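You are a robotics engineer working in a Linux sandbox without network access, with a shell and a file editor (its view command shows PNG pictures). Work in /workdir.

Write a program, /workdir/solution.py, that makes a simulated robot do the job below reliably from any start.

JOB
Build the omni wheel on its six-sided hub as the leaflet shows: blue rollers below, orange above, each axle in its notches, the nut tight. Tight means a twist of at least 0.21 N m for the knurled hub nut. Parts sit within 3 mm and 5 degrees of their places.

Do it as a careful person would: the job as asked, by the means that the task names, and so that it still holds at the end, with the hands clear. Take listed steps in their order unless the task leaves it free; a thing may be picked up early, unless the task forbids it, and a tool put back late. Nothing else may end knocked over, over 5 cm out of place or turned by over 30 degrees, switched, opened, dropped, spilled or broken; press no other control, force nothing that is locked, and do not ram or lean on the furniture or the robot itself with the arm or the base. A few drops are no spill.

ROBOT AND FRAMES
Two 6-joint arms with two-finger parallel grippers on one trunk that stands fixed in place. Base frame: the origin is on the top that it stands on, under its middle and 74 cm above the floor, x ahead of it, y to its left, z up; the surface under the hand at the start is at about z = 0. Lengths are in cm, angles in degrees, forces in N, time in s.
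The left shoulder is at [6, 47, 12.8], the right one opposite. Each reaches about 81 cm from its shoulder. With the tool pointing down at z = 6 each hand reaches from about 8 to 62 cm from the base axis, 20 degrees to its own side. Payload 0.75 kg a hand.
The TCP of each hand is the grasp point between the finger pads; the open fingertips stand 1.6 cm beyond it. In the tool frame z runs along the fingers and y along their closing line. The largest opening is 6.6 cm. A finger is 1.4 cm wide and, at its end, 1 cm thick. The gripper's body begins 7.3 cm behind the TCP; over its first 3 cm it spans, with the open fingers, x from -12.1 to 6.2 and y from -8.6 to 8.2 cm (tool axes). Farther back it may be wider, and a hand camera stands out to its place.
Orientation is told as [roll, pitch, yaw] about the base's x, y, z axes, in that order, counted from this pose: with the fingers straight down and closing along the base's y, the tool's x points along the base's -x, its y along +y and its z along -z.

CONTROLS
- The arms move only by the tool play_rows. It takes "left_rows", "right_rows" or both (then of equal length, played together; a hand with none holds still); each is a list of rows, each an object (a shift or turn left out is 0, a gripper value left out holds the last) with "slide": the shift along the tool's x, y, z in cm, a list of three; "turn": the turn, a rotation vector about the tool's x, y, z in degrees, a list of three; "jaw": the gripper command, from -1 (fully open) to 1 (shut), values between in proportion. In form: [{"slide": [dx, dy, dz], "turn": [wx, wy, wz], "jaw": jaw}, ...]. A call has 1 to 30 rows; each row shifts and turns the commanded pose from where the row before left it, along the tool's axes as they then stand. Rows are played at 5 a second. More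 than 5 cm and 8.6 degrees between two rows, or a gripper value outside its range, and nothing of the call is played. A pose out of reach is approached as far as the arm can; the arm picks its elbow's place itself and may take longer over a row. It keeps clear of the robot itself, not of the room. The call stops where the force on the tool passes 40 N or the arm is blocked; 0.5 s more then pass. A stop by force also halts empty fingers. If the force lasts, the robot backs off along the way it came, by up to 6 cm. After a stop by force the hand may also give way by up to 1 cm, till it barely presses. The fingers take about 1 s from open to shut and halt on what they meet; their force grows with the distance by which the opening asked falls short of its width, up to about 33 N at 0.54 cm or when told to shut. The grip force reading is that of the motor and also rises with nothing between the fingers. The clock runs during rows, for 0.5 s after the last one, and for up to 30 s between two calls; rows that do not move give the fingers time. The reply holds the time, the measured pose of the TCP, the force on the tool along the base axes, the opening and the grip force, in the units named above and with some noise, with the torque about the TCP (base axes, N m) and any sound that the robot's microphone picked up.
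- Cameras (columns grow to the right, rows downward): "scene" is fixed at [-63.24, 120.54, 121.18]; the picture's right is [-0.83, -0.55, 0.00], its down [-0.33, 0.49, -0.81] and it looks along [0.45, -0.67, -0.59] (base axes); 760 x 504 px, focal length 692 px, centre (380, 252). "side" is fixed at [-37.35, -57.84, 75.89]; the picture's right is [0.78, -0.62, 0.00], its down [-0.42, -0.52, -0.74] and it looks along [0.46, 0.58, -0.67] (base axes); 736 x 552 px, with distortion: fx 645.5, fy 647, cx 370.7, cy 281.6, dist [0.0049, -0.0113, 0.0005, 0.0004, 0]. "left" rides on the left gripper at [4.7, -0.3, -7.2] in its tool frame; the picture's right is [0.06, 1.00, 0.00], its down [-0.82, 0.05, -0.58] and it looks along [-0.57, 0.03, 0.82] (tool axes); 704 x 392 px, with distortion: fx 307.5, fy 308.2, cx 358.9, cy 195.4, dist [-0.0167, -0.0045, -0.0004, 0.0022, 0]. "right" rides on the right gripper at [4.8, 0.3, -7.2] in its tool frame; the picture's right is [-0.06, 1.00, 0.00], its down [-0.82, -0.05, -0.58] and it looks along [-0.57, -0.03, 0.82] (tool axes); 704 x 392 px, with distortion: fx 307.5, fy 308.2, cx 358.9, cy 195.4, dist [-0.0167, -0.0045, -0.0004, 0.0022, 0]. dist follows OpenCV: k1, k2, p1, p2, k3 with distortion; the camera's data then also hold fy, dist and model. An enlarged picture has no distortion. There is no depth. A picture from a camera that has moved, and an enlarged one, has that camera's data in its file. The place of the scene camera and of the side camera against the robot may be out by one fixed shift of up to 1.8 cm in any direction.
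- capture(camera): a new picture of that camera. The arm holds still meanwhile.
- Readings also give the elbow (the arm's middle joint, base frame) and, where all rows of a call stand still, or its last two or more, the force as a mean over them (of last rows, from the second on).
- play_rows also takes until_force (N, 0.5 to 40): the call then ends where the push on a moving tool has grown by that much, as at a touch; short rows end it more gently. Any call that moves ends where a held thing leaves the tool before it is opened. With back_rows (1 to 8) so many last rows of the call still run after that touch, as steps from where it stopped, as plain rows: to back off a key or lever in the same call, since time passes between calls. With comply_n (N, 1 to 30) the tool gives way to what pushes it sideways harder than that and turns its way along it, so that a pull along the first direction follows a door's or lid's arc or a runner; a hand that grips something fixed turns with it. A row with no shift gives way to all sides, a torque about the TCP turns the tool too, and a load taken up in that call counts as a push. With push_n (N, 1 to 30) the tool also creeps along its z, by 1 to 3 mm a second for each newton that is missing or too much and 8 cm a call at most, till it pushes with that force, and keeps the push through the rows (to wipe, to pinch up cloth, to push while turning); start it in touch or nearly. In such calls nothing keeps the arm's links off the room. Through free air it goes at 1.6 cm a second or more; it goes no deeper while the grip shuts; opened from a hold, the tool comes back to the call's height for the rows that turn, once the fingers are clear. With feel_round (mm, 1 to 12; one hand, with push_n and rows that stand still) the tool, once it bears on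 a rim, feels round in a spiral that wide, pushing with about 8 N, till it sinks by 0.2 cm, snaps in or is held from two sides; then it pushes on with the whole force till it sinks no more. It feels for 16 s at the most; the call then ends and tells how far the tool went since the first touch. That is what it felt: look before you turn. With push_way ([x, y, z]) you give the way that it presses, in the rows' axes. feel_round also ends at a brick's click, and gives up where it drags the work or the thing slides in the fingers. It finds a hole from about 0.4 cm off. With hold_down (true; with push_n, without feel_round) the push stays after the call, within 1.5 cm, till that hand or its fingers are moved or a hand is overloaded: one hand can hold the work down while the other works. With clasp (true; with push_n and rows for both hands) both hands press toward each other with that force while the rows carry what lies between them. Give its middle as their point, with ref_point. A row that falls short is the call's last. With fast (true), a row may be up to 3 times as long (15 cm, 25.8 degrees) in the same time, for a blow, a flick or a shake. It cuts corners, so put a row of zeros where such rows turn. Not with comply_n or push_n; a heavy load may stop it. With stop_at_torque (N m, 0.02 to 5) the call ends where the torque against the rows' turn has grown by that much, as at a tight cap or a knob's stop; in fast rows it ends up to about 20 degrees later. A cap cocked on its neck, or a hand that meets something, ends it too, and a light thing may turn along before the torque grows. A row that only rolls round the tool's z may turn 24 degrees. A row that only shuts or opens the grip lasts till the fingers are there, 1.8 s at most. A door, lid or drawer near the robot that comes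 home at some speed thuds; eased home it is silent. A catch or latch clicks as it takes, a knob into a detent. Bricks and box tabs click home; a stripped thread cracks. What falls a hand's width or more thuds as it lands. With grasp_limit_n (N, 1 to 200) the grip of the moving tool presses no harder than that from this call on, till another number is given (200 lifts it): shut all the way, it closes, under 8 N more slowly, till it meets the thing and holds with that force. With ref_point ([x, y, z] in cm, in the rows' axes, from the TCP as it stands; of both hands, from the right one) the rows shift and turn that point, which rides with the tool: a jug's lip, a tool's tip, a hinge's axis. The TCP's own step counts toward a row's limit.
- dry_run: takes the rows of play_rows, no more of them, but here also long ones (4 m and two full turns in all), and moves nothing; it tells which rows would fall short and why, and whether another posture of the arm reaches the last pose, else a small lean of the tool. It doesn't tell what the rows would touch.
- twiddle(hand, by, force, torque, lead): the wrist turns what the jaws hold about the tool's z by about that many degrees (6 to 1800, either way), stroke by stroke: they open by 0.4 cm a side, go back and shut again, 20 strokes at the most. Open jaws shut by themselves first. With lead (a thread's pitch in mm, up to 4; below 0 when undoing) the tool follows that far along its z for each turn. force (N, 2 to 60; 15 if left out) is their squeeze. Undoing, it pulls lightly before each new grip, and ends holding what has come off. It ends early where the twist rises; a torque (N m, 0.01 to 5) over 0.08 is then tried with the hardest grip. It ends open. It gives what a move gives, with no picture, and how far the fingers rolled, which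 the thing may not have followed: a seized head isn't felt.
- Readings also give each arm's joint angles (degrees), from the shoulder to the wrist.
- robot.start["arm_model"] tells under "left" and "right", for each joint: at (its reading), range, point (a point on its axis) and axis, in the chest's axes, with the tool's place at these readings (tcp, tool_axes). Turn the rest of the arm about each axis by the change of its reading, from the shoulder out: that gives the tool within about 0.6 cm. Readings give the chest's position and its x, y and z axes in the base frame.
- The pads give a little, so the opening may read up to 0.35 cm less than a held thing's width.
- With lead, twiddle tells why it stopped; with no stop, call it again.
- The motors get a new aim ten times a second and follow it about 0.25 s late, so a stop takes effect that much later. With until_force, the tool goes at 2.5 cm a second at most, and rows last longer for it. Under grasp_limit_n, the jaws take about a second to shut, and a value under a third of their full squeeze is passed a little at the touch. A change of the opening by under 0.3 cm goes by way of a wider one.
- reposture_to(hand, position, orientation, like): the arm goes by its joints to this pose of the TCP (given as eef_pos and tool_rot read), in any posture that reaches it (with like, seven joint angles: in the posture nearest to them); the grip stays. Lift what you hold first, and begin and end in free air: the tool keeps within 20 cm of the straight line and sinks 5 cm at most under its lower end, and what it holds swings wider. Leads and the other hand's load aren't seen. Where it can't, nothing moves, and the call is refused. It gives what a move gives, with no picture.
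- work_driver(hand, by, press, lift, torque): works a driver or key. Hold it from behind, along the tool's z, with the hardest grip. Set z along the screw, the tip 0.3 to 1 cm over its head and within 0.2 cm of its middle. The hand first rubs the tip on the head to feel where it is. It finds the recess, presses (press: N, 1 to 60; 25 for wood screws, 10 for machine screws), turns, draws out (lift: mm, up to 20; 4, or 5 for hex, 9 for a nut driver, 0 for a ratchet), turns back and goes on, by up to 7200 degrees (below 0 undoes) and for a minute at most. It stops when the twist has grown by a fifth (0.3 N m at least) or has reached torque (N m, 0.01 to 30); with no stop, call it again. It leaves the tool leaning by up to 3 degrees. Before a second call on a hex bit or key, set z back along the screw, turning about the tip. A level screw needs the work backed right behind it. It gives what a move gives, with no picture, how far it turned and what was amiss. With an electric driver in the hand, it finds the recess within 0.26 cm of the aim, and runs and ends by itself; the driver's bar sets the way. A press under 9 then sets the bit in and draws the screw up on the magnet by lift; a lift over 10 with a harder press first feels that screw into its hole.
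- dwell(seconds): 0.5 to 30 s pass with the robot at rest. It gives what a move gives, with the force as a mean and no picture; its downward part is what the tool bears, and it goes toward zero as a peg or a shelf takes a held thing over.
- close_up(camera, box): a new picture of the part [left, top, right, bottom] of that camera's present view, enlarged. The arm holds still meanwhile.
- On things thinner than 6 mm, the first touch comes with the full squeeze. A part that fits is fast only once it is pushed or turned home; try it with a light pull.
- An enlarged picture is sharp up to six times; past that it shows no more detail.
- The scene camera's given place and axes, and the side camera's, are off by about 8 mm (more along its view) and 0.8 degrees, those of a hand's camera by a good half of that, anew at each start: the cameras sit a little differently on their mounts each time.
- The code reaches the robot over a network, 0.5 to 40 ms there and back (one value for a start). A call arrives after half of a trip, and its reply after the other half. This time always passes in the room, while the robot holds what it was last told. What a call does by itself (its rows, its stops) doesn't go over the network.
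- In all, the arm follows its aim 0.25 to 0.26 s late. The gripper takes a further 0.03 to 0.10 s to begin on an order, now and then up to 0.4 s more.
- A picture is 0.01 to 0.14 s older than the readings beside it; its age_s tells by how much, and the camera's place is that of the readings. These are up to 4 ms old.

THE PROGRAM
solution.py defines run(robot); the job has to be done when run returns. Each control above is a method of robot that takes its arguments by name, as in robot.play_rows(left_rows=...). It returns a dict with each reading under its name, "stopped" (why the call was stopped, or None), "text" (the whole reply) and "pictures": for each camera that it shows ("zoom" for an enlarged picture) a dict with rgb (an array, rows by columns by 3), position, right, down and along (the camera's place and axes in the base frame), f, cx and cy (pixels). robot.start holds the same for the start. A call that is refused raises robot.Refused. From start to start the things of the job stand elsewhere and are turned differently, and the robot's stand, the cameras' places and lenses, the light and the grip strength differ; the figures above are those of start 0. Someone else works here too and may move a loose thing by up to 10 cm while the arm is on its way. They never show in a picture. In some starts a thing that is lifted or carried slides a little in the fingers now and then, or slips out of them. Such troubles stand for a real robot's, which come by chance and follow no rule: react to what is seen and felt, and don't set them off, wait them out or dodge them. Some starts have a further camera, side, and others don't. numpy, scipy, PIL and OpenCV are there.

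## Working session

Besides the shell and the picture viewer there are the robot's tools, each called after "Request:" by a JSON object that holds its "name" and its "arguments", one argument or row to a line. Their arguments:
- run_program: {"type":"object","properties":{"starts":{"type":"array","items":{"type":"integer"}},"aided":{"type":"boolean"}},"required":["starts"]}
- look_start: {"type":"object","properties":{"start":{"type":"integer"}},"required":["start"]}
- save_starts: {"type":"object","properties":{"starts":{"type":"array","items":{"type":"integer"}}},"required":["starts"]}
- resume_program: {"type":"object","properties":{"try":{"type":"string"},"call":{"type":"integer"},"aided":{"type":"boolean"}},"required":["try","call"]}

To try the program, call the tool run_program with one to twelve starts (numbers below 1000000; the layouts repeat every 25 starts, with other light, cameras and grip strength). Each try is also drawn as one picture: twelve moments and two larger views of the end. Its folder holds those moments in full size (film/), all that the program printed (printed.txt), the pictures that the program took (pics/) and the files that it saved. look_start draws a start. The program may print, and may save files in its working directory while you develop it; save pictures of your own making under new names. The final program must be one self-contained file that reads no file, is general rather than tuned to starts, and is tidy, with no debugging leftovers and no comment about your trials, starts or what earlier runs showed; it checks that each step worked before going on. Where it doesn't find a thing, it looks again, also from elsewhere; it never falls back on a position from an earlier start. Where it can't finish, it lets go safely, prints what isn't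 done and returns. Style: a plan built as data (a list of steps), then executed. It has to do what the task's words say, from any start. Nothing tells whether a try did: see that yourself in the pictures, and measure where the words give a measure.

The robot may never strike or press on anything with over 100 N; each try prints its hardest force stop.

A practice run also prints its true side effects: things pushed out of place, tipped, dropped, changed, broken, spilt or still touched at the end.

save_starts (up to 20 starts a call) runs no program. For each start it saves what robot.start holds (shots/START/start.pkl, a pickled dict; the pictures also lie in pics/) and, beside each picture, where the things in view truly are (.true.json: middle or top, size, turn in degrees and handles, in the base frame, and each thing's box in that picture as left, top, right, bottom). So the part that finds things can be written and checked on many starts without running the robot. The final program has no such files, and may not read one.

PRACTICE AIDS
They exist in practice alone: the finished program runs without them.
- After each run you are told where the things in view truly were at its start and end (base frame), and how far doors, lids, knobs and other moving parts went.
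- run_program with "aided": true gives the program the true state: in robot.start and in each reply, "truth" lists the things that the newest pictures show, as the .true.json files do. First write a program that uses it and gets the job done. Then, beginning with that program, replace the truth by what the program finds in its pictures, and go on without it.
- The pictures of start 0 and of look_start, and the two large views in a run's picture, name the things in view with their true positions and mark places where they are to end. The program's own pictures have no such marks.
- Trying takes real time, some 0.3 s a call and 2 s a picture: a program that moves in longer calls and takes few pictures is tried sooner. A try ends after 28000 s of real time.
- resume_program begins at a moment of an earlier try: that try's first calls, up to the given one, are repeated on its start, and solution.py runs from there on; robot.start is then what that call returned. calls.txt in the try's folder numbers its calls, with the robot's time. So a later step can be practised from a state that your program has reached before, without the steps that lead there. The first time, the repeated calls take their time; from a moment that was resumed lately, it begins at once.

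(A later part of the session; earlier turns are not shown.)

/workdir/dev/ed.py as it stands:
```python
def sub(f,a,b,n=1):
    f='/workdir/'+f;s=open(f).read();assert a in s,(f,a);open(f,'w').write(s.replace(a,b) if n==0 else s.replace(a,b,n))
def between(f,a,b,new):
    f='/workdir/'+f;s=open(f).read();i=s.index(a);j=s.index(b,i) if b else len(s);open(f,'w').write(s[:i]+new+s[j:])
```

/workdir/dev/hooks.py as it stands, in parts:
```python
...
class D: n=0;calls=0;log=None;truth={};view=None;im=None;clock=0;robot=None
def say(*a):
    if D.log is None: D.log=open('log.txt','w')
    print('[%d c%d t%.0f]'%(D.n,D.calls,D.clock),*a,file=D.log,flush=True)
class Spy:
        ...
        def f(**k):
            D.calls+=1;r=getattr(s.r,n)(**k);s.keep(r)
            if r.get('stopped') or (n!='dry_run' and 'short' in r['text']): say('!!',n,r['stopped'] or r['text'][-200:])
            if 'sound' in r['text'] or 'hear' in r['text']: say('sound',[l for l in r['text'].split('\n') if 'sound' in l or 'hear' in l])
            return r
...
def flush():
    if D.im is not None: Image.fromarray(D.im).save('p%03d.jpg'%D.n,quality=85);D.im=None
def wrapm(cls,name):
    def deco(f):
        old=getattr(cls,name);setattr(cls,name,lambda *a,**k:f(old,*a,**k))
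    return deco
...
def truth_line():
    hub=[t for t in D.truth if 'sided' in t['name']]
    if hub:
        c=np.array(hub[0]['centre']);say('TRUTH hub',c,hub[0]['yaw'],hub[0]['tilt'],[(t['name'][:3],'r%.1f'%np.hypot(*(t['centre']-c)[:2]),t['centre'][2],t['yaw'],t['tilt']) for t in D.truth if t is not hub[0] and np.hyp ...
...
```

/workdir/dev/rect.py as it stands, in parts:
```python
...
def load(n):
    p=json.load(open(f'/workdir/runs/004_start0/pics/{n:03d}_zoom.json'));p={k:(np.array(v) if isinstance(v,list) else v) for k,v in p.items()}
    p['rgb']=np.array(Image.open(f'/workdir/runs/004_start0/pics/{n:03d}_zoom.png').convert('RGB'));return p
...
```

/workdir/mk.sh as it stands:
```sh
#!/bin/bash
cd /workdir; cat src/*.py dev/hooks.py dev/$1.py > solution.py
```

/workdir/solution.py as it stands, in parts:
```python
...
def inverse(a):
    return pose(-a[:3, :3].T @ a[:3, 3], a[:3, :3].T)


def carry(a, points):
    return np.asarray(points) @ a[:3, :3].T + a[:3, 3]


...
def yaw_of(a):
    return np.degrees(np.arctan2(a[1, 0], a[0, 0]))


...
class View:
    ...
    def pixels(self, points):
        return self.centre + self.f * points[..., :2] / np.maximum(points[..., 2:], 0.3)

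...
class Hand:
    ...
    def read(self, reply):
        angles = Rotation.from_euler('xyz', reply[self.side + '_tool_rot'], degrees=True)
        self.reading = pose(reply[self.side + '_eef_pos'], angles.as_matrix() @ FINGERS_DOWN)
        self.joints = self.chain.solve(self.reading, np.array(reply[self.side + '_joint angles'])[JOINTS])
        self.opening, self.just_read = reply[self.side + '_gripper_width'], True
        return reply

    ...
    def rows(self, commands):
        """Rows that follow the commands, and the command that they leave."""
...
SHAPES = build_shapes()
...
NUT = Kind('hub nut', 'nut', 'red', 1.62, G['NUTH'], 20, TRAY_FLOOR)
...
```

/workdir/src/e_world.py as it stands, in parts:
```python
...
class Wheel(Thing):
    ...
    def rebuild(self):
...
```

```bash
cd /workdir; cat src/g_handling.py
```

```text
# ---------------------------------------------------------------- handling

CRUISE = 10.5
NATURAL_YAW = -90.0
# x, y (to the hand's own side), z, yaw, pitch of the poses from which the table is searched
OUTLOOKS = [(16, 28, 20, -90, 20), (6, 25, 20, -90, 20), (17, 8, 20, -90, 20), (11, 16, 22, -90, 20),
            (23, 26, 24, -100, 20), (0, 24, 22, -100, 25), (17, 34, 22, -170, 15), (18, 14, 24, -170, 15),
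            (19, -8, 22, -120, 15)]
OVER_TRAY, OVER_MIDDLE = OUTLOOKS[0], OUTLOOKS[2]
FACING_EASEL = (13, 3, 20, -10, 0)
PARKED = (20, 34, 20, -50, 0)
# lean about the axle and pitch about the closing line with which a roller may be taken
ROLLER_TILTS = list(itertools.product((0, 8, -8, 14, -14, 20, -20), (0, 9, -9, 15, -15, 21, -21)))


def own_side(hand, x, y, z, yaw, pitch):
    return pointing_down(x, y * hand.sign, z, yaw * hand.sign, pitch)


def unnatural(hand, at):
    """How far a hand pose's yaw is from the one that suits that arm best."""
    return abs(wrap(yaw_of(at) - 180 - NATURAL_YAW * hand.sign))


def apart(a, b):
    """The level distance between two poses."""
    return np.linalg.norm((a - b)[:2, 3])


def leeway(target):
    """Poses round a target that the hand must be able to reach as well."""
    return [pose((dx, dy, -0.2)) @ target for dx, dy in ((0.4, 0), (0, 0.4), (-0.4, 0), (0, -0.4))]


class Handler(Sight):
    """Moves the hands, and finds, takes and carries parts."""

    def __init__(self, robot):
        super().__init__(robot)
        self.sightings, self.part, self.taken_at = {}, None, None

    # ---- getting about

    def way_to(self, hand, target, then=()):
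        """Waypoints over everything on the table to a pose from which others can be reached, or None."""
        if min(self.easel_room(carry(at, GRIPPER_CORNERS)) for at in (target, *then)) < 0.6:
            return None
        here = hand.at
        near_wheel = self.wheel and min(apart(at, self.wheel.at) for at in (here, target)) < 10
        hop = apart(here, target) < 5 and min(here[2, 3], target[2, 3]) > (8 if near_wheel else 5)
        lift, drop = ([raised(at, CRUISE - at[2, 3])] if at[2, 3] < CRUISE - 1 else [] for at in (here, target))
        before, after = (pose([18, 17 * hand.sign, CRUISE + 3], at[:3, :3]) for at in (here, target))
        ways = [[]] * int(hop) + [lift + via + drop for via in ([], [before], [after], [before, after])]
        return next((way + [target] for way in ways if hand.can_reach(way + [target, *then])), None)

    def travel(self, hand, targets, opening=None):
        """Go to the first of the targets that can be reached."""
        for target in targets:
            way = self.way_to(hand, target)
            if way:
                return hand.move(*way, last_pace=2.5, opening=opening)
        raise Trouble('no way leads there')

    def park(self, hand):
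        if not hand.aligned:
            hand.align_command()
        x, y = hand.at[:2, 3]
        if x > 26:
            back = pose((24 - x, -np.clip(y * hand.sign - 34, 0, 12) * hand.sign, 1))
            hand.move(back @ hand.at, last_pace=3.0)
        if apart(hand.at, own_side(hand, *PARKED)) > 3:
            self.travel(hand, [own_side(hand, *PARKED)])

    def take_turn(self, hand):
        """Get the other hand out of the way and this one ready."""
        self.park(next(other for other in self.hands if other is not hand))
        if not hand.aligned:
            hand.align_command()

    # ---- finding

    def survey(self, hand, outlook, things):
        """Look from high up and note where things like these may lie."""
        way = self.way_to(hand, own_side(hand, *outlook))
        if not way:
            return
        hand.move(*way, last_pace=2.5, opening=FULL_OPENING)
        view = self.picture(hand)
        middle = hand.at[:3, 3] + 4 * hand.camera[:3, 2] * [1, 1, 0]
        for thing in things:
            leads = self.leads(hand, view, thing, middle, 20)
            if leads and not thing.kind.small:
                fit = self.recognise(hand, view, thing, leads)
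                place = hand.camera @ fit.at
                nearest = min(leads, key=lambda at: apart(at, place))
                leads = [flat(*nearest[:3, 3], yaw_of(place))] if fit.score > ENOUGH else []
            known = self.sightings.get(thing.kind, [])
            self.sightings[thing.kind] = leads + [at for at in known if all(apart(at, lead) > 2.5 for lead in leads)]

    def viewpoints(self, hand, thing, at, yaws=(0, -35, 35, -70)):
        """Poses from which a thing at a pose is seen well."""
        top = at[2, 3] + (STUD_TOP if thing is self.wheel else thing.kind.top) + thing.kind.radius / 3
        back = pose((0.5 if thing.kind.small else 3.0, 0, 0))
        for rise, yaw, pitch in itertools.product((3.5, 8), yaws, (0, 14, -14)):
            yield pointing_down(*at[:2, 3], top + rise, (NATURAL_YAW + yaw) * hand.sign, pitch) @ back

    def inspect(self, hand, thing, at):
        """Look closely for a thing near a pose, and take it into the filter if it is there."""
        self.travel(hand, self.viewpoints(hand, thing, at), FULL_OPENING)
        thing.at, thing.holder = at, None
        view = self.picture(hand, thing.bounds(2.0))
        others = [self.in_camera(hand, self.wheel)] if self.wheel and thing is not self.wheel else []
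        leads = sorted(self.leads(hand, view, thing, at[:3, 3], 2.5), key=lambda lead: apart(lead, at))
        fit = self.recognise(hand, view, thing, leads[:3], others)
        if fit.score < ENOUGH:
            return False
        found = thing.kind.nearest_like(hand.camera @ fit.at, at)
        rests = (0.0,) if thing is self.wheel else (thing.kind.rest, thing.kind.rest - TRAY_FLOOR)
        rest = min(rests, key=lambda height: abs(height - found[2, 3]))
        if thing.kind.small or tilt_of(found) > 7 or abs(found[2, 3] - rest) > 2:
            thing.at = found
            self.adopt(thing, [1, 1, 0.3], [3, 3, 8])
        else:
            thing.at = flat(*found[:2, 3], rest if hand.calibrated else rests[0], yaw_of(found))
            self.adopt(thing, [2, 2, 0.1], [0.2, 0.2, 8])
        expected = self.expect(hand, thing)
        guess = thing.kind.nearest_like(fit.at, expected[0])
        self.correct(expected, self.fit(view, thing, guess, expected[2], 0.15, expected[0], others))
        return True

    def find(self, hand, thing):
        """Bring a hand over a thing: first where it was last seen, then after looking round."""
        for outlook in [None] + OUTLOOKS:
            if outlook:
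                self.survey(hand, outlook, [thing])
            leads = self.sightings.get(thing.kind, [])
            leads.sort(key=lambda at: apart(at, self.wheel.at if self.wheel else flat(16, 0)))
            while leads:
                if self.inspect(hand, thing, leads.pop(0)):
                    return
        raise Trouble('the %s is nowhere to be seen' % thing.kind.name)

    def look_round(self, hand, thing, yaws):
        """See a thing from several sides, which tells the arm's errors."""
        for yaw in yaws:
            way = self.way_to(hand, next(self.viewpoints(hand, thing, thing.at, [yaw])))
            if way:
                hand.move(*way, last_pace=2.5)
                if not self.track(hand, self.picture(hand, thing.bounds(1.5)), thing, search=2.5):
                    raise Trouble('the %s was lost from sight' % thing.kind.name)

    def find_wheel(self, hand):
        self.sightings[self.wheel.kind] = [self.wheel.at]
        self.find(hand, self.wheel)

    def see_wheel(self, hand, screens=(), turned=1.5):
        """Measure the wheel from where the hand is; gives the picture and the wheel's pose in it.

        screens are (shape, pose) pairs in the wheel's frame that may hide some of it."""
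        wheel = self.wheel
        self.loosen(wheel, [0.15, 0.15, 0.02], [0.2, 0.2, turned])
        view = self.picture(hand, np.vstack([wheel.bounds(0.8), carry(wheel.at, 1.1 * STUD_TOP * UP)]))
        at = self.in_camera(hand, wheel)[1]
        fit = self.track(hand, view, wheel, [(shape, at @ place) for shape, place in screens], search=2.0)
        if not fit:
            raise Trouble('the wheel is no longer where it was')
        return view, fit.at

    # ---- gripping

    def grips(self, hand, thing):
        """Ways to hold a thing, best first: (hand pose in its frame, opening before, width held)."""
        kind, found = thing.kind, []
        if kind.rolls:
            level = inverse(thing.at) @ kind.nearest_like(thing.at, flat(yaw=yaw_of(thing.at)))
            for (lean, pitch), flip, opening in itertools.product(ROLLER_TILTS, (0, 180), (3.3, 2.8)):
                at = level @ pose(axes=turn([0, 0, flip]) @ FINGERS_DOWN @ turn([0, pitch, 0]) @ turn([lean, 0, 0]))
                cost = abs(lean) + 3 * abs(pitch) + unnatural(hand, thing.at @ at) / 2.5
                if opening > 3 or apart(thing.at, self.wheel.at) < 8:
                    found.append((cost - 30 * opening, at @ pose((0, 0, 0.36)), opening, 2 * ROLLER_RADIUS))
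        elif kind is NUT:
            for yaw, pitch in itertools.product(range(0, 360, 20), (0, 12, -12)):
                at = pointing_down(0, 0, 0.45, yaw, pitch) @ pose(-hand.roll_axis)
                found.append((unnatural(hand, thing.at @ at) + 20 * abs(pitch), at, 4.6, 2 * NUT_RADIUS))
        else:
            for yaw, pitch in itertools.product(range(0, 360, 60), (0, 10, -10)):
                if kind is HUB:
                    at, opening, width = pointing_down(0, 0, 2.6, yaw + 90, pitch), 3.2, 2 * POST_APOTHEM
                else:
                    height = thing.level + max(kind.top - 0.95, 0.3)
                    at, width = pointing_down(0, 0, height, yaw + 90 + POCKET_YAW[kind], pitch), 3.6
                    opening = 4.1 if kind is STAR and apart(thing.at, self.wheel.at) < 1 else 5.5
                found.append((unnatural(hand, thing.at @ at) + 8 * abs(pitch), at, opening, width))
        return [grip[1:] for grip in sorted(found, key=lambda grip: grip[0])]

    def meets_wheel(self, at, opening):
        """Whether a finger at a hand pose would meet the post, a plate or a fitted roller."""
        rises = np.arange(-0.1, 6, 0.5)
        fingers = np.vstack([np.c_[0 * rises + x, side * (opening / 2 + inset + slope * rises), -rises]
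                             for x in (-0.7, 0, 0.7) for side in (-1, 1)
                             for inset, slope in ((0, 0.09), (0.5, 0.15), (1.0, 0), (0.15, 0.44))])
        points = carry(inverse(self.wheel.at) @ at, fingers)
        post = np.interp(points[:, 2], [POST_TOP, NECK_TOP, STUD_TOP], [1.05, 0.6, 0.6], right=0)
        return np.any(np.hypot(*points[:, :2].T) < post) or np.any(self.wheel.shape.holds(points))

    def grasp(self, hand, thing):
        """Close the fingers on a thing that the hand is over."""
        name, on_wheel = thing.kind.name, apart(thing.at, self.wheel.at) < 6
        clear = thing.kind.top + 1.2 if thing.kind.rolls else 2.0
        for grip, opening, width in self.grips(hand, thing):
            target = thing.at @ grip
            if thing.kind.small and self.meets_wheel(target, opening):
                continue
            over = raised(target, max(clear + 1.5, STUD_TOP + 1.5 - target[2, 3] if on_wheel else 0))
            way = self.way_to(hand, over, leeway(target))
            if way:
                break
        else:
            raise Trouble('the %s cannot be reached' % name)
        hand.move(*way, raised(target, clear), last_pace=1.0, opening=opening)
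        others = [self.in_camera(hand, self.wheel)] if thing.kind is not self.wheel.kind else []
        if not self.track(hand, self.picture(hand, thing.bounds(0.4)), thing, others):
            raise Trouble('the %s is no longer where it was' % name)
        if not hand.land(thing.at @ grip, 1.5, 0.2, 0.14, 6):
            raise Trouble('the fingers do not get round the %s' % name)
        before = hand.at
        hand.open_to(0.0)
        if abs(hand.opening - width) > 0.7:
            raise Trouble('the fingers closed to %.1f cm on the %s' % (hand.opening, name))
        if not on_wheel or thing.kind is HUB:
            self.taken_at = before
        hand.load, hand.width = thing, hand.opening
        thing.at, thing.holder = inverse(before) @ thing.at, hand
        thing.at[1, 3] = 0
        self.adopt(thing, [0.12, 0.12, 0.12], [3, 3, 3])

    def pick(self, hand, kind):
        self.part = Thing(kind, pose(), self.PART)
        self.find(hand, self.part)
        self.grasp(hand, self.part)
        hand.move(raised(hand.at, 2.5), last_pace=1.2)
        self.check_hold(hand)
        return self.part

    def check_hold(self, hand):
        if hand.opening < hand.width - 0.8:
            raise Trouble('the %s has slipped out of the fingers' % hand.load.kind.name)

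    def release(self, hand):
        """Count what the hand holds as lying where it is."""
        thing, hand.load = hand.load, None
        thing.at, thing.holder = thing.place, None
        self.adopt(thing, [0.15, 0.15, 0.2], [3, 3, 3])

    def let_go(self, hand, slack, rise):
        """Open by some slack, back out along the fingers, rise and open fully."""
        if hand.load:
            self.release(hand)
        hand.open_to(hand.opening + slack)
        back = hand.at @ pose((0, 0, -1.8))
        hand.move(back, raised(back, rise - 1.8), pace=1.0, last_pace=2.5)
        hand.open_to(FULL_OPENING)

    def put_back(self, hand):
        """Lay what the hand holds where it was taken from."""
        thing = hand.load
        self.travel(hand, [raised(self.taken_at, 2.0)])
        hand.move(raised(self.taken_at, 0.1), last_pace=0.5, free=False)
        self.let_go(hand, 1.0, 9.0)
        self.sightings.setdefault(thing.kind, []).append(thing.kind.nearest_like(thing.at, flat(yaw=yaw_of(thing.at))))

    def empty_hands(self):
        """Get both hands empty and up in free air."""
        for hand in self.hands:
            if hand.load and hand.opening < hand.width - 0.8:
                kind = hand.load.kind
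                self.release(hand)
                hand.move(raised(hand.at, max(CRUISE - hand.at[2, 3], 0)), last_pace=1.5)
                self.survey(hand, OVER_MIDDLE, [Thing(kind, pose(), None)])
            elif hand.load:
                hand.move(raised(hand.at, max(CRUISE - hand.at[2, 3], 0)), last_pace=1.0)
                self.put_back(hand)
            elif hand.at[2, 3] < CRUISE - 1:
                self.let_go(hand, 0.45, max(CRUISE - hand.at[2, 3], 2))

    # ---- carrying to the wheel

    def aim(self, hand, seat):
        """The hand pose that puts what it holds at a pose."""
        held = hand.load.at
        if hand.load.kind.rolls:
            held = hand.load.kind.nearest_like(held, pose(axes=np.c_[held[:3, 0], held[:3, 1], -UP]))
        return seat @ inverse(held)

    def carry_over(self, hand, options, rise):
        """Bring the held part over the first of some poses on the wheel that can be reached; gives its index."""
        for index, option in enumerate(options):
            target = self.aim(hand, self.wheel.at @ option)
            way = self.way_to(hand, raised(target, rise), leeway(target))
            if way:
                hand.move(*way, last_pace=1.5)
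                self.see_both(hand)
                return index
        raise Trouble('the %s cannot be brought to its place' % self.part.kind.name)

    def see_part(self, hand, view, others=()):
        """Measure how the held part sits in the fingers."""
        self.check_hold(hand)
        for shift, spin in ((0.06, 1.5), (0.4, 10)):
            self.loosen(self.part, [shift] * 3, [spin] * 3)
            fit = self.track(hand, view, self.part, others)
            if fit:
                return fit
        raise Trouble('the %s does not sit in the fingers as it did' % self.part.kind.name)

    def see_both(self, hand):
        """Measure the held part and the wheel under it."""
        part, wheel = self.part, self.wheel
        view = self.picture(hand, np.vstack([part.bounds(0.3), wheel.bounds(0.3)]))
        self.see_part(hand, view, [self.in_camera(hand, wheel)])
        self.loosen(wheel, [0.05, 0.05, 0.02], [0.2, 0.2, 0.7])
        if not self.track(hand, view, wheel, [self.in_camera(hand, part)], search=2.0):
            raise Trouble('the wheel is no longer where it was')

    def offset(self, seat):
        """How the part lies against a seat on the wheel, in the seat's axes."""
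        at = inverse(self.wheel.at @ seat) @ self.part.place
        return gap(self.part.kind.nearest_like(at, pose()), pose())
```

```bash
cd /workdir; cat src/h_job.py src/i_plan.py; cat dev/hooks.py; cat dev/ed.py
```

```text
# ---------------------------------------------------------------- the steps of the job

# room that the leaning hands need between the hub and the robot's pole, and between it and the leaflet
POLE_ROOM, EASEL_ROOM = 16.2, 11.8
RUNNING_PUSH = 14.0
# push on the nut (N), which keeps the hub from turning on the table, and twist asked for (N m)
TIGHTENINGS = [(33, 0.32), (33, 0.32), (33, 0.32), (36, 0.3), (36, 0.27), (36, 0.25)]


class Builder(Handler):
    """Builds the wheel. checked holds the kinds of parts that have been seen to be in place."""

    def __init__(self, robot):
        super().__init__(robot)
        self.checked, self.nut_height, self.tight = set(), None, False

    def get_ready(self, hand, plate, *others):
        """Let a hand learn its errors and see what lies on its side."""
        for each in self.hands:
            if not each.aligned:
                each.align_command()
        if hand.at[0, 3] > 26:
            self.park(hand)
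        for outlook in OUTLOOKS:
            self.travel(hand, [own_side(hand, *outlook)], FULL_OPENING)
            if self.measure_fingers(hand):
                break
        else:
            raise Trouble('the camera does not make out the fingers')
        self.survey(hand, OVER_TRAY, [Thing(kind, pose(), None) for kind in (plate, *others)])
        thing = Thing(plate, pose(), self.PART)
        self.find(hand, thing)
        self.look_round(hand, thing, (-50, 50, 0))
        hand.calibrated, self.sightings[plate] = True, [thing.at]
        self.park(hand)

    def stand_hub(self, hand):
        """Find the hub and see that the hands will have room all round it."""
        self.take_turn(hand)
        if self.easel is None:
            self.travel(hand, [own_side(hand, *FACING_EASEL)])
            self.measure_easel(hand, self.picture(hand))
        hub = self.wheel or Wheel(self.WHEEL)
        self.survey(hand, OVER_MIDDLE, [hub])
        self.wheel = hub
        self.find(hand, hub)
        self.look_round(hand, hub, (-35,))
        x, y = hub.at[:2, 3]
        farthest = max(x + self.easel_room(hub.at[None, :3, 3]) - EASEL_ROOM, POLE_ROOM)
        if not POLE_ROOM - 0.3 < x < farthest + 0.3:
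            goal = flat(np.clip((POLE_ROOM + farthest) / 2, POLE_ROOM, 17.5), y, 0, yaw_of(hub.at))
            self.grasp(hand, hub)
            target = self.aim(hand, goal)
            hand.move(raised(hand.at, 0.8), raised(target, 0.8), target, pace=1.0, free=False)
            self.let_go(hand, 1.5, 9.0)
            self.find_wheel(hand)
        self.checked.add(HUB)

    # ---- carriers and cover

    def see_on_post(self, hand, seat):
        """How far the held plate is above its seat, and how far it is turned on the post."""
        view = self.picture(hand, np.vstack([self.part.bounds(0.5), carry(self.wheel.at, STUD_TOP * UP)]))
        at = self.see_part(hand, view).at
        return self.against_post(view, at @ inverse(seat), [(self.part.shape, at)])

    def leave_plate(self, hand, seat, twist):
        """Turn the held plate square to the post and let it go."""
        for _ in range(3):
            if abs(twist) > 0.8:
                hand.roll(twist + 0.3 * np.sign(twist))
                twist = self.see_on_post(hand, seat)[1]
        self.wheel.at = nudged(self.wheel.at, self.offset(seat) * [0, 0, 0, 0, 0, 1])
        self.release(hand)

    def put_plate(self, hand, kind):
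        """Slide a carrier or the cover down the post."""
        wheel, seat = self.wheel, flat(z=self.wheel.height)
        self.take_turn(hand)
        self.find_wheel(hand)
        self.pick(hand, kind)
        turns = sorted((flat(yaw=60 * k - wheel.twist / 2) for k in range(6)),
                       key=lambda turned: unnatural(hand, self.aim(hand, wheel.at @ turned)))
        turned = turns[self.carry_over(hand, [seat @ turned for turned in turns], STUD_TOP + 1.0 - wheel.height)]
        for _ in range(4):
            entry = self.aim(hand, wheel.at @ flat(z=NECK_TOP + 0.35) @ turned)
            hand.land(entry, 1.5, 0.12, 0.25)
            hand.move(self.aim(hand, wheel.at @ raised(seat, 0.05) @ turned), last_pace=0.6, free=False)
            height, twist = self.see_on_post(hand, seat)
            if height < 0.35:
                break
            hand.move(raised(entry, 2.0))
            self.see_both(hand)
        else:
            self.checked -= {BLUE if kind is MIDDLE else ORANGE}
            raise Trouble('the %s does not go down the post' % kind.name)
        self.leave_plate(hand, seat, twist)
        wheel.plates.append(kind)
        wheel.rebuild()
        self.let_go(hand, 0.45 if kind is STAR else 1.9, STUD_TOP + 3.5 - hand.at[2, 3])

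    def settle_plate(self, hand, kind):
        """See that the uppermost plate is down and square to the post; turn it, or take it off, if not."""
        wheel, seat = self.wheel, flat(z=self.wheel.level)
        self.take_turn(hand)
        for limit in (1.8, 2.4, 3.0, 4.5):
            for yaw in (0, -50, 50):
                self.travel(hand, self.viewpoints(hand, wheel, wheel.at, (yaw, 0)), FULL_OPENING)
                view, at = self.see_wheel(hand)
                height, wheel.twist = self.against_post(view, at, [(wheel.plate, at)])
                if height < 0.2:
                    break
            if height < 0.2 and abs(wheel.twist) < limit:
                return self.checked.add(kind)
            self.part = Thing(kind, wheel.at @ seat, self.PART)
            self.adopt(self.part, [0.1, 0.1, 0.3], [1, 1, 1])
            self.grasp(hand, self.part)
            if height >= 0.2:
                wheel.plates.pop()
                wheel.rebuild()
                self.checked -= {BLUE if kind is MIDDLE else ORANGE}
                raise Trouble('the %s is not down on its seat' % kind.name)
            self.leave_plate(hand, seat, self.see_on_post(hand, seat)[1])
            self.let_go(hand, 0.45 if kind is STAR else 1.9, STUD_TOP + 3.5 - hand.at[2, 3])
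        raise Trouble('the %s does not stay square to the post' % kind.name)

    # ---- rollers

    def not_home(self, hand, kind, numbers, yaws):
        """The seats whose rollers are home from none of several sides (None: from where the hand is)."""
        wheel = self.wheel
        for yaw in yaws:
            if not numbers:
                break
            if yaw is not None:
                self.travel(hand, self.viewpoints(hand, wheel, wheel.at, (yaw, yaw / 2, 0)), FULL_OPENING)
            view, at = self.see_wheel(hand, [(kind.shape, SEATS[kind][k]) for k in numbers])
            numbers = {k for k in numbers if not self.roller_is_home(view, kind, SEATS[kind][k], at)}
            wheel.twist = self.against_post(view, at, [(wheel.plate, at)])[1]
        self.sightings.setdefault(kind, []).extend(wheel.at @ SEATS[kind][k] for k in numbers)
        return numbers

    def put_roller(self, hand, kind):
        """Lay a roller's axle into a pair of free notches, the hand leaning outward to clear the carrier."""
        wheel = self.wheel
        self.take_turn(hand)
        self.pick(hand, kind)
        options = [(k, lean, SEATS[kind][k] @ pose(axes=turn([lean, 0, 0]) @ turn([0, 0, flip])))
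                   for k in set(range(6)) - wheel.rollers[kind] for flip in (0, 180) for lean in (18, 13, 8)]
        options.sort(key=lambda option: unnatural(hand, self.aim(hand, wheel.at @ option[2])) - 10 * option[1])
        number, _, leaning = options[self.carry_over(hand, [option[2] for option in options], 3.0)]
        if not any(self.lower_roller(hand, SEATS[kind][number], leaning) for _ in range(8)):
            raise Trouble('the %s does not go into its notches' % kind.name)
        wheel.rollers[kind].add(number)
        wheel.rebuild()
        self.let_go(hand, 0.6, 6.0)
        self.count_rollers(hand, kind, {number}, (None, 0, -50, 50))

    def lower_roller(self, hand, seat, leaning):
        """Bring the held roller down to just over its notches, by stages; False where it comes out askew."""
        wheel = self.wheel
        corners = carry(self.aim(hand, leaning), [[x, y, 0] for x in (-0.7, 0.7) for y in (-2.05, 2.05)])
        rise = max(0.3, wheel.height + 0.15 - corners[np.hypot(*corners[:, :2].T) < ORBIT, 2].min())
        hover = self.aim(hand, wheel.at @ raised(leaning, 1.6))
        hand.move(raised(hover, 1.2))
        hand.land(hover, 1.2, 0.08, 0.35)
        self.see_both(hand)
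        off = self.offset(seat)
        if np.any(np.abs(off[[0, 1, 5]]) > [0.1, 0.14, 3.5]):
            return False
        hand.sink(off[2] - 0.95)
        off = self.offset(seat)
        if np.any(np.abs(off[:3] - [0, 0, 0.95]) > [0.17, 0.2, 0.22]):
            return False
        hand.sink(off[2] - rise)
        self.see_both(hand)
        return np.all(np.abs(self.offset(seat) - [0, 0, rise, 0, 0, 0]) < [0.16, 0.13, 0.25, 90, 5, 4])

    def count_rollers(self, hand, kind, numbers, yaws):
        astray = self.not_home(hand, kind, numbers, yaws)
        if astray:
            self.wheel.rollers[kind] -= astray
            self.wheel.rebuild()
            raise Trouble('a %s is not in its notches' % kind.name)

    def check_rollers(self, hand, kind):
        self.take_turn(hand)
        self.count_rollers(hand, kind, set(range(6)), (0, -50, 50, -90))
        self.checked.add(kind)

    # ---- the nut

    def over_stud(self, hand, height, yaw):
        """The hand pose with the wrist's roll axis on the stud."""
        place = carry(self.wheel.at, height * UP)
        return pointing_down(*place, NATURAL_YAW * hand.sign + yaw) @ pose(-hand.roll_axis)

    def free_stroke(self, hand):
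        """How far the wrist can turn over the stud, half to either side of its natural yaw."""
        for stroke in (240, 200, 160, 120, 80):
            poses = [self.over_stud(hand, STUD_TOP - 0.3, yaw) for yaw in np.linspace(stroke, -stroke, 9) / 2]
            if self.way_to(hand, raised(poses[0], 3.0), poses):
                return stroke
        raise Trouble('the hand has no room over the stud')

    def start_nut(self, hand):
        """Set the nut on the stud and give it its first turn."""
        wheel, seat = self.wheel, flat(z=STUD_TOP)
        self.take_turn(hand)
        self.find_wheel(hand)
        stroke = min(self.free_stroke(hand), 120)
        self.pick(hand, NUT)
        turned = flat(yaw=yaw_of(self.over_stud(hand, 0, stroke / 2)) - yaw_of(self.aim(hand, wheel.at)))
        self.carry_over(hand, [seat @ turned], 2.0)
        for _ in range(8):
            hover = self.aim(hand, wheel.at @ raised(seat, 0.5) @ turned)
            hand.move(raised(hover, 1.2))
            hand.land(hover, 1.2, 0.07, 0.25)
            self.see_both(hand)
            if np.hypot(*self.offset(seat)[:2]) < 0.11:
                hand.sink(self.offset(seat)[2] + 0.5)
                self.see_both(hand)
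                if self.offset(seat)[2] < -0.25:
                    break
        else:
            raise Trouble('the nut does not go on the stud')
        self.release(hand)
        self.nut_height = STUD_TOP - 0.5
        hand.press(7)
        hand.roll(stroke)
        hand.press(0)
        self.let_go(hand, 1.6, 3.5)

    def see_nut(self, hand, yaw):
        """Look at the nut on the stud; gives how far it is above the cover."""
        hand.move(raised(hand.at, 1.0), self.over_stud(hand, self.nut_height + NUT_HEIGHT + 1.8, yaw),
                  pace=1.5, last_pace=1.5, opening=5.2)
        view, at = self.see_wheel(hand, [(NUT.shape, flat(z=self.nut_height))], turned=8)
        spread = spread_about(at[:3, :3], [0.05, 0.05, 0.2], [1, 1, 5])
        fit = max((self.fit(view, Thing(NUT, pose(), None), at @ flat(z=self.nut_height - 0.04, yaw=spin), spread, 0.15)
                   for spin in (0, 5, 10, 15)), key=lambda f: f.score)
        if fit.score < ENOUGH:
            raise Trouble('the nut is not seen on the stud')
        self.nut_height = (inverse(at) @ fit.at)[2, 3]
        return self.nut_height - self.wheel.height

    def rub_nut(self, hand, yaw, push, angle, **options):
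        """Press both fingertips on top of the nut and turn it by friction; the push holds the hub still."""
        hand.open_to(2.3)
        hand.land(self.over_stud(hand, self.nut_height + NUT_HEIGHT + 0.3, yaw), 1.2, 0.1, 0.25)
        hand.sink(0.6)
        hand.press(push / 2)
        hand.press(push)
        hand.roll(angle, **options)
        hand.press(0)

    def run_nut_down(self, hand):
        self.take_turn(hand)
        self.find_wheel(hand)
        stroke, before = self.free_stroke(hand), np.inf
        for _ in range(8 + 3000 // stroke):
            left = self.see_nut(hand, stroke / 2)
            if left < 0.055 or before - 0.015 < left < 0.14:
                return self.checked.add(NUT)
            self.rub_nut(hand, stroke / 2, RUNNING_PUSH, np.clip((left - 0.02) / THREAD_PITCH * 360, 80, stroke))
            before = left
        raise Trouble('the nut does not run down the thread')

    def tighten_nut(self, hand):
        """Turn the nut until the wrist is stopped by the twist, and see that it is down on the cover."""
        self.take_turn(hand)
        self.find_wheel(hand)
        for push, torque in TIGHTENINGS:
            self.see_nut(hand, 40)
            try:
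                self.rub_nut(hand, 40, push, 80, pace=2.7, stop_at_torque=torque)
            except Stopped as stop:
                self.tight = self.see_nut(hand, 0) < 0.14 and 'torque grew' in str(stop)
                hand.align_command()
                if self.tight:
                    return
        raise Trouble('the nut does not take the twist')


# ---------------------------------------------------------------- the plan

Step = collections.namedtuple('Step', 'name hands action arguments is_done')
TRIES_PER_STEP = 8


def make_plan(job):
    """The steps in the leaflet's order. Each lists the hands that try it in turn, and tells when it is done."""
    left, right = job.hands
    lefts, rights = (left, left, left, right), (right, right, right, left)

    def plate_steps(hands, kind):
        return [Step('put on the ' + kind.name, hands, job.put_plate, [kind],
                     lambda: job.wheel and kind in job.wheel.plates),
                Step('settle the ' + kind.name, hands, job.settle_plate, [kind], lambda: kind in job.checked)]

    def roller_steps(hands, kind):
        return [Step('lay in %s %d' % (kind.name, count), hands, job.put_roller, [kind],
                     lambda count=count: job.wheel and len(job.wheel.rollers[kind]) >= count)
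                for count in range(1, 7)] + [
                Step('check the %ss' % kind.name, hands, job.check_rollers, [kind], lambda: kind in job.checked)]

    return [
        Step('ready the left hand', [left], job.get_ready, [LOWER, BLUE, NUT], lambda: left.calibrated),
        Step('ready the right hand', [right], job.get_ready, [MIDDLE, STAR, ORANGE], lambda: right.calibrated),
        Step('stand the hub clear', lefts, job.stand_hub, [], lambda: HUB in job.checked),
        *plate_steps(lefts, LOWER),
        *roller_steps(lefts, BLUE),
        *plate_steps(rights, MIDDLE),
        *roller_steps(rights, ORANGE),
        *plate_steps(rights, STAR),
        Step('start the nut', lefts, job.start_nut, [], lambda: job.nut_height is not None),
        Step('run the nut down', lefts, job.run_nut_down, [], lambda: NUT in job.checked),
        Step('tighten the nut', lefts, job.tighten_nut, [], lambda: job.tight),
    ]


def attempt(robot, name, action, *arguments):
    """Run an action; if it goes wrong, say so and give False."""
    try:
        action(*arguments)
    except (Trouble, robot.Refused, np.linalg.LinAlgError) as trouble:
        print('%s: %s' % (name, trouble))
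        return False
    return True


def execute(robot, job, plan):
    """Always take the first step that is not done, until none is left or one has failed too often."""
    failures = collections.Counter()
    while True:
        step = next((step for step in plan if not step.is_done()), None)
        if step is None or failures[step.name] == TRIES_PER_STEP:
            return
        hand = step.hands[failures[step.name] % len(step.hands)]
        if not attempt(robot, step.name, step.action, hand, *step.arguments):
            failures[step.name] += 1
            if not any(attempt(robot, 'empty the hands', job.empty_hands) for _ in range(3)):
                return


def run(robot):
    job = Builder(robot)
    plan = make_plan(job)
    execute(robot, job, plan)
    for hand in job.hands:
        attempt(robot, 'park the %s hand' % hand.side, job.park, hand)
    missing = [step.name for step in plan if not step.is_done()]
    print('Not done: %s.' % '; '.join(missing) if missing else 'The wheel is built and its nut is tight.')


# ================= dev hooks
import pickle,time,traceback,os,glob
from PIL import Image
np.set_printoptions(precision=2,suppress=True,linewidth=190)
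class D: n=0;calls=0;log=None;truth={};view=None;im=None;clock=0;robot=None
def say(*a):
    if D.log is None: D.log=open('log.txt','w')
    print('[%d c%d t%.0f]'%(D.n,D.calls,D.clock),*a,file=D.log,flush=True)
class Spy:
    def __init__(s,r): s.r=r;s.start=r.start;s.Refused=r.Refused;s.keep(r.start)
    def keep(s,r):
        D.clock=r.get('clock',D.clock)
        if r.get('truth'): D.truth=r['truth']
    def __getattr__(s,n):
        def f(**k):
            D.calls+=1;r=getattr(s.r,n)(**k);s.keep(r)
            if r.get('stopped') or (n!='dry_run' and 'short' in r['text']): say('!!',n,r['stopped'] or r['text'][-200:])
            if 'sound' in r['text'] or 'hear' in r['text']: say('sound',[l for l in r['text'].split('\n') if 'sound' in l or 'hear' in l])
            return r
        return f
def flush():
    if D.im is not None: Image.fromarray(D.im).save('p%03d.jpg'%D.n,quality=85);D.im=None
def wrapm(cls,name):
    def deco(f):
        old=getattr(cls,name);setattr(cls,name,lambda *a,**k:f(old,*a,**k))
    return deco
@wrapm(Sight,'picture')
def _(old,s,hand,*a,**k):
    flush();v=old(s,hand,*a,**k);D.n+=1;D.im=(255*(v.rgb/255.)**.75).astype(np.uint8);D.view=v;return v
@wrapm(Belief,'correct')
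def _(old,s,e,fit):
    say('   fit %.2f n%d inn'%(fit.score,fit.count),gap(fit.at,e[0]),'sd',np.sqrt(np.diag(e[2]))[[0,1,2,5]]);old(s,e,fit)
    rows=getattr(fit,'rows',None)
    if rows is not None:
        for p in D.view.pixels(carry(fit.at,rows[::2,:3])): cv2.circle(D.im,tuple(np.round(p).astype(int)),0,(255,0,255),-1)
_fs=fit_shape
def fit_shape(view,shape,guess,prior,reach=.3,others=(),anchor=None):
    f=_fs(view,shape,guess,prior,reach,others,anchor)
    if f.count: f.rows=LAST[0]
    return f
LAST=[None];_ve=visible_edges
def visible_edges(*a):
    LAST[0]=_ve(*a);return LAST[0]
@wrapm(Sight,'fit')
def _(old,s,view,thing,*a,**k):
    f=old(s,view,thing,*a,**k);D.scores=getattr(D,'scores',[])+[round(f.score,2)];return f
for _n in ('track','recognise','inspect','survey','grasp','see_both','check_roller','measure_fingers','measure_easel'):
    def mk(n):
        @wrapm(Builder,n)
        def _(old,s,hand,*a,**k):
            D.scores=[];t=time.process_time();r=old(s,hand,*a,**k)
            th=[x for x in a if isinstance(x,Thing)]
            if n in('track','recognise'): say('  ',n,'wheel' if th[0] is s.wheel else th[0].kind.name,bool(r) if n=='track' else '',np.array(D.scores),'%.1fs'%(time.process_time()-t))
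            if n=='inspect': say(n,th[0].kind.name,r,th[0].at[:3,3],'%.1f'%yaw_of(th[0].at))
            if n=='survey': say(n,{k.name:[at[:2,3].round(1).tolist() for at in v] for k,v in s.sightings.items()})
            if n=='grasp': say(n,th[0].kind.name,'w',hand.opening,'in hand',th[0].at[:3,3])
            if n=='see_both': say(n,'in hand',s.part.at[:3,3],'w',hand.opening,'wheel',s.wheel.at[:3,3],'%.1f'%yaw_of(s.wheel.at))
            if n=='measure_easel': say(n,r and s.easel[:2,3],r and yaw_of(s.easel))
            return r
    mk(_n)
@wrapm(Builder,'offset')
def _(old,s,seat):
    r=old(s,seat);say('OFFSET',r);return r
@wrapm(Sight,'against_post')
def _(old,s,view,guess,others):
    global fit_shape
    keep=fit_shape;fs=[]
    def fit_shape(*a):
        fs.append(keep(*a));return fs[-1]
    r=old(s,view,guess,others);fit_shape=keep;f=max(fs,key=lambda f:f.score);say('TWIST',np.array(r),np.array([x.score for x in fs]),f.count)
    if f.count:
        for p in D.view.pixels(carry(f.at,f.rows[:,:3])): cv2.circle(D.im,tuple(np.round(p).astype(int)),0,(0,255,0),-1)
    return r
@wrapm(Hand,'move')
def _(old,h,*t,**k):
    old(h,*t,**k);say(' move',h.side[0],t[-1][:3,3].round(1),'yaw %.0f'%wrap(yaw_of(t[-1])-180),'miss',gap(h.at,t[-1])[:3])
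def truth_line():
    hub=[t for t in D.truth if 'sided' in t['name']]
    if hub:
        c=np.array(hub[0]['centre']);say('TRUTH hub',c,hub[0]['yaw'],hub[0]['tilt'],[(t['name'][:3],'r%.1f'%np.hypot(*(t['centre']-c)[:2]),t['centre'][2],t['yaw'],t['tilt']) for t in D.truth if t is not hub[0] and np.hypot(*(t['centre']-c)[:2])<7])
def snapshot(b,k):
    r=b.robot;b.robot=None
    for h in b.hands: h.robot=None
    kinds={v:n for n,v in globals().items() if isinstance(v,Kind)}
    st=dict(cov=b.covariance,easel=b.easel,sight={kinds[k]:v for k,v in b.sightings.items()},hands=[{n:getattr(h,n) for n in ('errors','command','aligned','joints_at_look','calibrated','width','mount')}|dict(g=h.lag.gains,s=h.lag.spreads) for h in b.hands],wheel=b.wheel and (b.wheel.at,[(kinds[k],a) for k,a in b.wheel.members]),start={k:v for k,v in r.start.items()},calls=D.calls,step=k)
    pickle.dump(st,open('state%02d.pkl'%k,'wb'));b.robot=r
    for h in b.hands: h.robot=r
def restore(robot,f):
    st=pickle.load(open(f,'rb'));now=robot.start;robot.start=st['start'];b=Builder(robot);b.covariance=st['cov'];b.easel=st['easel'];b.sightings={globals()[k]:v for k,v in st['sight'].items()};D.calls=st['calls']
    r=robot.dwell(seconds=.5)
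    for h,d in zip(b.hands,st['hands']):
        h.lag.gains,h.lag.spreads=d.pop('g'),d.pop('s');h.__dict__.update(d);h.read(r)
    if st['wheel']:
        b.wheel=Wheel(st['wheel'][0],b.WHEEL);b.things[b.WHEEL.start]=b.wheel
        for k,a in st['wheel'][1][1:]: b.wheel.add(globals()[k],a)
    return b,st['step']
def begin(robot):
    robot=Spy(robot)
    return robot,restore(robot,open('/workdir/dev/RESUME').read().strip())[0]
def sub(f,a,b,n=1):
    f='/workdir/'+f;s=open(f).read();assert a in s,(f,a);open(f,'w').write(s.replace(a,b) if n==0 else s.replace(a,b,n))
def between(f,a,b,new):
    f='/workdir/'+f;s=open(f).read();i=s.index(a);j=s.index(b,i) if b else len(s);open(f,'w').write(s[:i]+new+s[j:])
```

```bash
cd /workdir; rm -f dev/RESUME; python - <<'E'
import sys; sys.path.insert(0,'dev')
from ed import *
sub('dev/hooks.py',"'check_roller',","")
between('dev/hooks.py','def truth_line():',None,'''def truth_line():
    hub=[t for t in D.truth if 'sided' in t['name']]
    if hub:
        c=np.array(hub[0]['centre']);say('TRUTH hub',c,hub[0]['yaw'],hub[0]['tilt'],[(t['name'][:3],'r%.1f'%np.hypot(*(t['centre']-c)[:2]),t['centre'][2],t['yaw'],t['tilt']) for t in D.truth if t is not hub[0] and np.hypot(*(t['centre']-c)[:2])<7])
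@wrapm(Sight,'roller_is_home')
def _(old,s,view,kind,seat,wheel_at):
    keep=s.fit;fs=[]
    def fit(*a,**k):
        fs.append(keep(*a,**k));return fs[-1]
    s.fit=fit;r=old(s,view,kind,seat,wheel_at);del s.fit;f=max(fs,key=lambda f:f.score)
    e=carry(inverse(wheel_at@seat)@f.at,[[-1.55,0,0],[1.55,0,0]])
    say('HOME',bool(r),'%.2f'%f.score,f.count,'x %.2f'%e[:,0].mean(),'y',e[:,1],'z',e[:,2])
    if f.count:
        for p in D.view.pixels(carry(f.at,f.rows[:,:3])): cv2.circle(D.im,tuple(np.round(p).astype(int)),0,(0,255,0) if r else (255,0,0),-1)
    return r
@wrapm(Builder,'see_nut')
def _(old,s,hand,yaw):
    D.scores=[];r=old(s,hand,yaw);say('NUT left %.3f'%r,'wheel yaw %.1f'%yaw_of(s.wheel.at),np.array(D.scores));return r
import io
class PK(pickle.Pickler):
    def persistent_id(s,o):
        if isinstance(o,Spy): return 'robot'
        if isinstance(o,(Kind,type)):
            for n,v in globals().items():
                if v is o: return 'g:'+n
        if isinstance(o,(Group,Prism)):
            for n,v in SHAPES.items():
                if v is o: return 's:'+n
        if isinstance(o,Screen): return 'none'
class UPK(pickle.Unpickler):
    def persistent_load(s,p):
        return D.robot if p=='robot' else None if p=='none' else globals()[p[2:]] if p[0]=='g' else SHAPES[p[2:]]
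def snapshot(b):
    with open('state%04d.pkl'%D.calls,'wb') as f:
        st=dict(b.robot.start);st['pictures']={k:dict(v,rgb=np.broadcast_to(np.uint8(0),v['rgb'].shape)) for k,v in st['pictures'].items() if k in('left','right')}
        PK(f).dump((b,st,D.calls))
def restore(robot,f):
    b,robot.start,D.calls=UPK(open(f,'rb')).load()
    r=robot.dwell(seconds=.5)
    for h in b.hands: h.read(r)
    if b.wheel: b.wheel.rebuild()
    return b
_attempt=attempt
def attempt(robot,name,action,*arguments):
    say('STEP',name,arguments[0].side if arguments else '','cpu %.0f'%time.process_time())
    if arguments and isinstance(action.__self__,Builder): snapshot(action.__self__)
    def act(*a):
        try: action(*a)
        except Exception as e:
            say('Trouble',name,repr(e),'|',' < '.join('%s:%d'%(f.name,f.lineno) for f in traceback.extract_tb(e.__traceback__)[::-1] if f.name not in('_','<lambda>','act')));raise
    r=_attempt(robot,name,act,*arguments);truth_line();return r
_run=run;_Builder=Builder
def run(robot):
    global Builder
    D.robot=robot=Spy(robot)
    if RESUME: Builder=lambda r:(globals().__setitem__('Builder',_Builder),restore(r,RESUME))[1]
    try: _run(robot)
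    finally: flush();say('END cpu %.0f'%time.process_time())
RESUME=None
''')
E
echo "" > dev/full.py; ./mk.sh full; python -c "
import solution" && python -m pyflakes solution.py 2>&1 | head -20; cat > lg.sh <<'E'
#!/bin/bash
grep -E "STEP|OFFSET|TRUTH|grasp|Trouble|Error|!!|sound|False|TWIST|NOTE|HOME|NUT|END" /workdir/runs/$1*/log.txt | cut -c1-${2:-260}
E
ls runs | tail -3
```

```text
python3.13: No module named pyflakes
027_start3
028_start3
029_start3
```

```bash
cd /workdir; cat > dev/lint.py <<'E'
import ast,sys,builtins,re,glob
src=''.join(open(f).read() for f in sorted(glob.glob('/workdir/src/*.py')))
import symtable
t=symtable.symtable(src,'s','exec');top={s.get_name() for s in t.get_symbols() if s.is_assigned() or s.is_imported() or s.is_namespace()}
def walk(t):
    for s in t.get_symbols():
        if s.is_global() and s.is_referenced() and s.get_name() not in top and not hasattr(builtins,s.get_name()): print('undefined',s.get_name(),t.get_name())
        if t.get_type()=='function' and s.is_local() and not s.is_referenced() and not s.get_name().startswith(('_','.')) and s.get_name()!='self' and not any(s.get_name() in [x.get_name() for x in c.get_symbols()] for c in t.get_children()): print('unused local',s.get_name(),t.get_name())
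    for c in t.get_children(): walk(c)
walk(t)
tree=ast.parse(src)
for n in top:
    if len(re.findall(r'\b'+n+r'\b',src))<2: print('unused global',n)
defs={n.name for n in ast.walk(tree) if isinstance(n,ast.FunctionDef)}|{n.attr for n in ast.walk(tree) if isinstance(n,ast.Attribute) and isinstance(n.ctx,ast.Store)}
for d in defs:
    if len(re.findall(r'\b'+d+r'\b',src))<2 and d not in('run','__init__'): print('unused',d)
for n in ast.walk(tree):
    if isinstance(n,ast.Attribute) and isinstance(n.value,ast.Name) and n.value.id in('self','hand','job','wheel','thing','kind','fit','view') and n.attr not in defs and n.attr not in('WHEEL','PART','SIZE','HALF','CELL','ERROR_SPREADS'): print('attr?',n.value.id,n.attr,n.lineno)
for i,l in enumerate(src.split('\n')):
    if len(l)>120: print('long',i+1,len(l))
print(len(src.split('\n')),'lines')
E
python dev/lint.py
```

```text
unused local eye edges
unused local eye edges
unused local eye edges
unused local eye edges
unused local points holds
unused local at holds
unused local points six_times
unused local angle colour_share
unused local height colour_share
unused local target leeway
unused local lift way_to
unused local drop way_to
unused local at see_wheel
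unused local opening meets_wheel
unused local rises meets_wheel
long 252 122
long 783 123
long 803 122
long 907 121
long 1000 121
1753 lines
```

Request:
{"name": "run_program", "arguments": {
  "starts": [3],
  "aided": true
}}

```text
start 3: the program ran to its end; ended at 849 s after 653 calls; force stops 0; side effects: none; picture: runs/030_start3/film.png
truly, at the start (base frame, cm): six-sided hub middle [17.4, -1.0, 3.5], turned -77.0 degrees; lower carrier middle [18.2, 21.8, 1.2], turned -83.0 degrees; middle carrier middle [16.5, -14.5, 1.6], turned -82.0 degrees; star cover middle [18.3, -27.0, 0.8], turned -82.0 degrees; blue roller middle [3.1, 32.8, 1.5], turned -83.0 degrees; blue roller middle [4.0, 25.9, 1.5], turned -83.0 degrees; blue roller middle [4.9, 18.9, 1.5], turned -83.0 degrees; blue roller middle [7.9, 33.4, 1.5], turned -83.0 degrees; blue roller middle [8.8, 26.5, 1.5], turned -83.0 degrees; blue roller middle [9.7, 19.5, 1.5], turned -83.0 degrees; orange roller middle [3.0, -15.8, 1.5], turned -82.0 degrees; orange roller middle [4.0, -22.7, 1.5], turned -82.0 degrees; orange roller middle [5.0, -29.6, 1.5], turned -82.0 degrees; orange roller middle [7.7, -15.1, 1.5], turned -82.0 degrees; orange roller middle [8.7, -22.0, 1.5], turned -82.0 degrees; orange roller middle [9.7, -29.0, 1.5], turned -82.0 degrees
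truly, at the end (base frame, cm): six-sided hub middle [17.6, -0.9, 3.5], turned -93.0 degrees; lower carrier middle [17.6, -0.8, 1.6], turned -95.0 degrees; middle carrier middle [17.6, -0.9, 3.6], turned -94.0 degrees; star cover middle [17.6, -0.9, 5.3], turned -93.0 degrees; blue roller middle [14.3, 1.4, 2.0], turned -125.0 degrees; blue roller middle [17.3, -4.8, 2.0], turned 176.0 degrees; blue roller middle [14.1, -2.6, 2.0], turned -65.0 degrees; blue roller middle [17.8, 3.1, 2.0], turned 176.0 degrees; blue roller middle [21.2, 0.9, 2.0], turned -65.0 degrees; blue roller middle [20.9, -3.1, 2.0], turned -125.0 degrees; orange roller middle [15.4, -4.2, 4.4], turned -34.0 degrees; orange roller middle [19.8, 2.4, 4.4], turned -34.0 degrees; orange roller middle [19.4, -4.5, 4.4], turned -154.0 degrees; orange roller middle [21.6, -1.1, 4.4], turned -95.0 degrees; orange roller middle [13.6, -0.6, 4.4], turned -93.0 degrees; orange roller middle [15.8, 2.7, 4.4], turned -154.0 degrees
lay in blue roller 4: the blue roller is no longer where it was
The wheel is built and its nut is tight.
```

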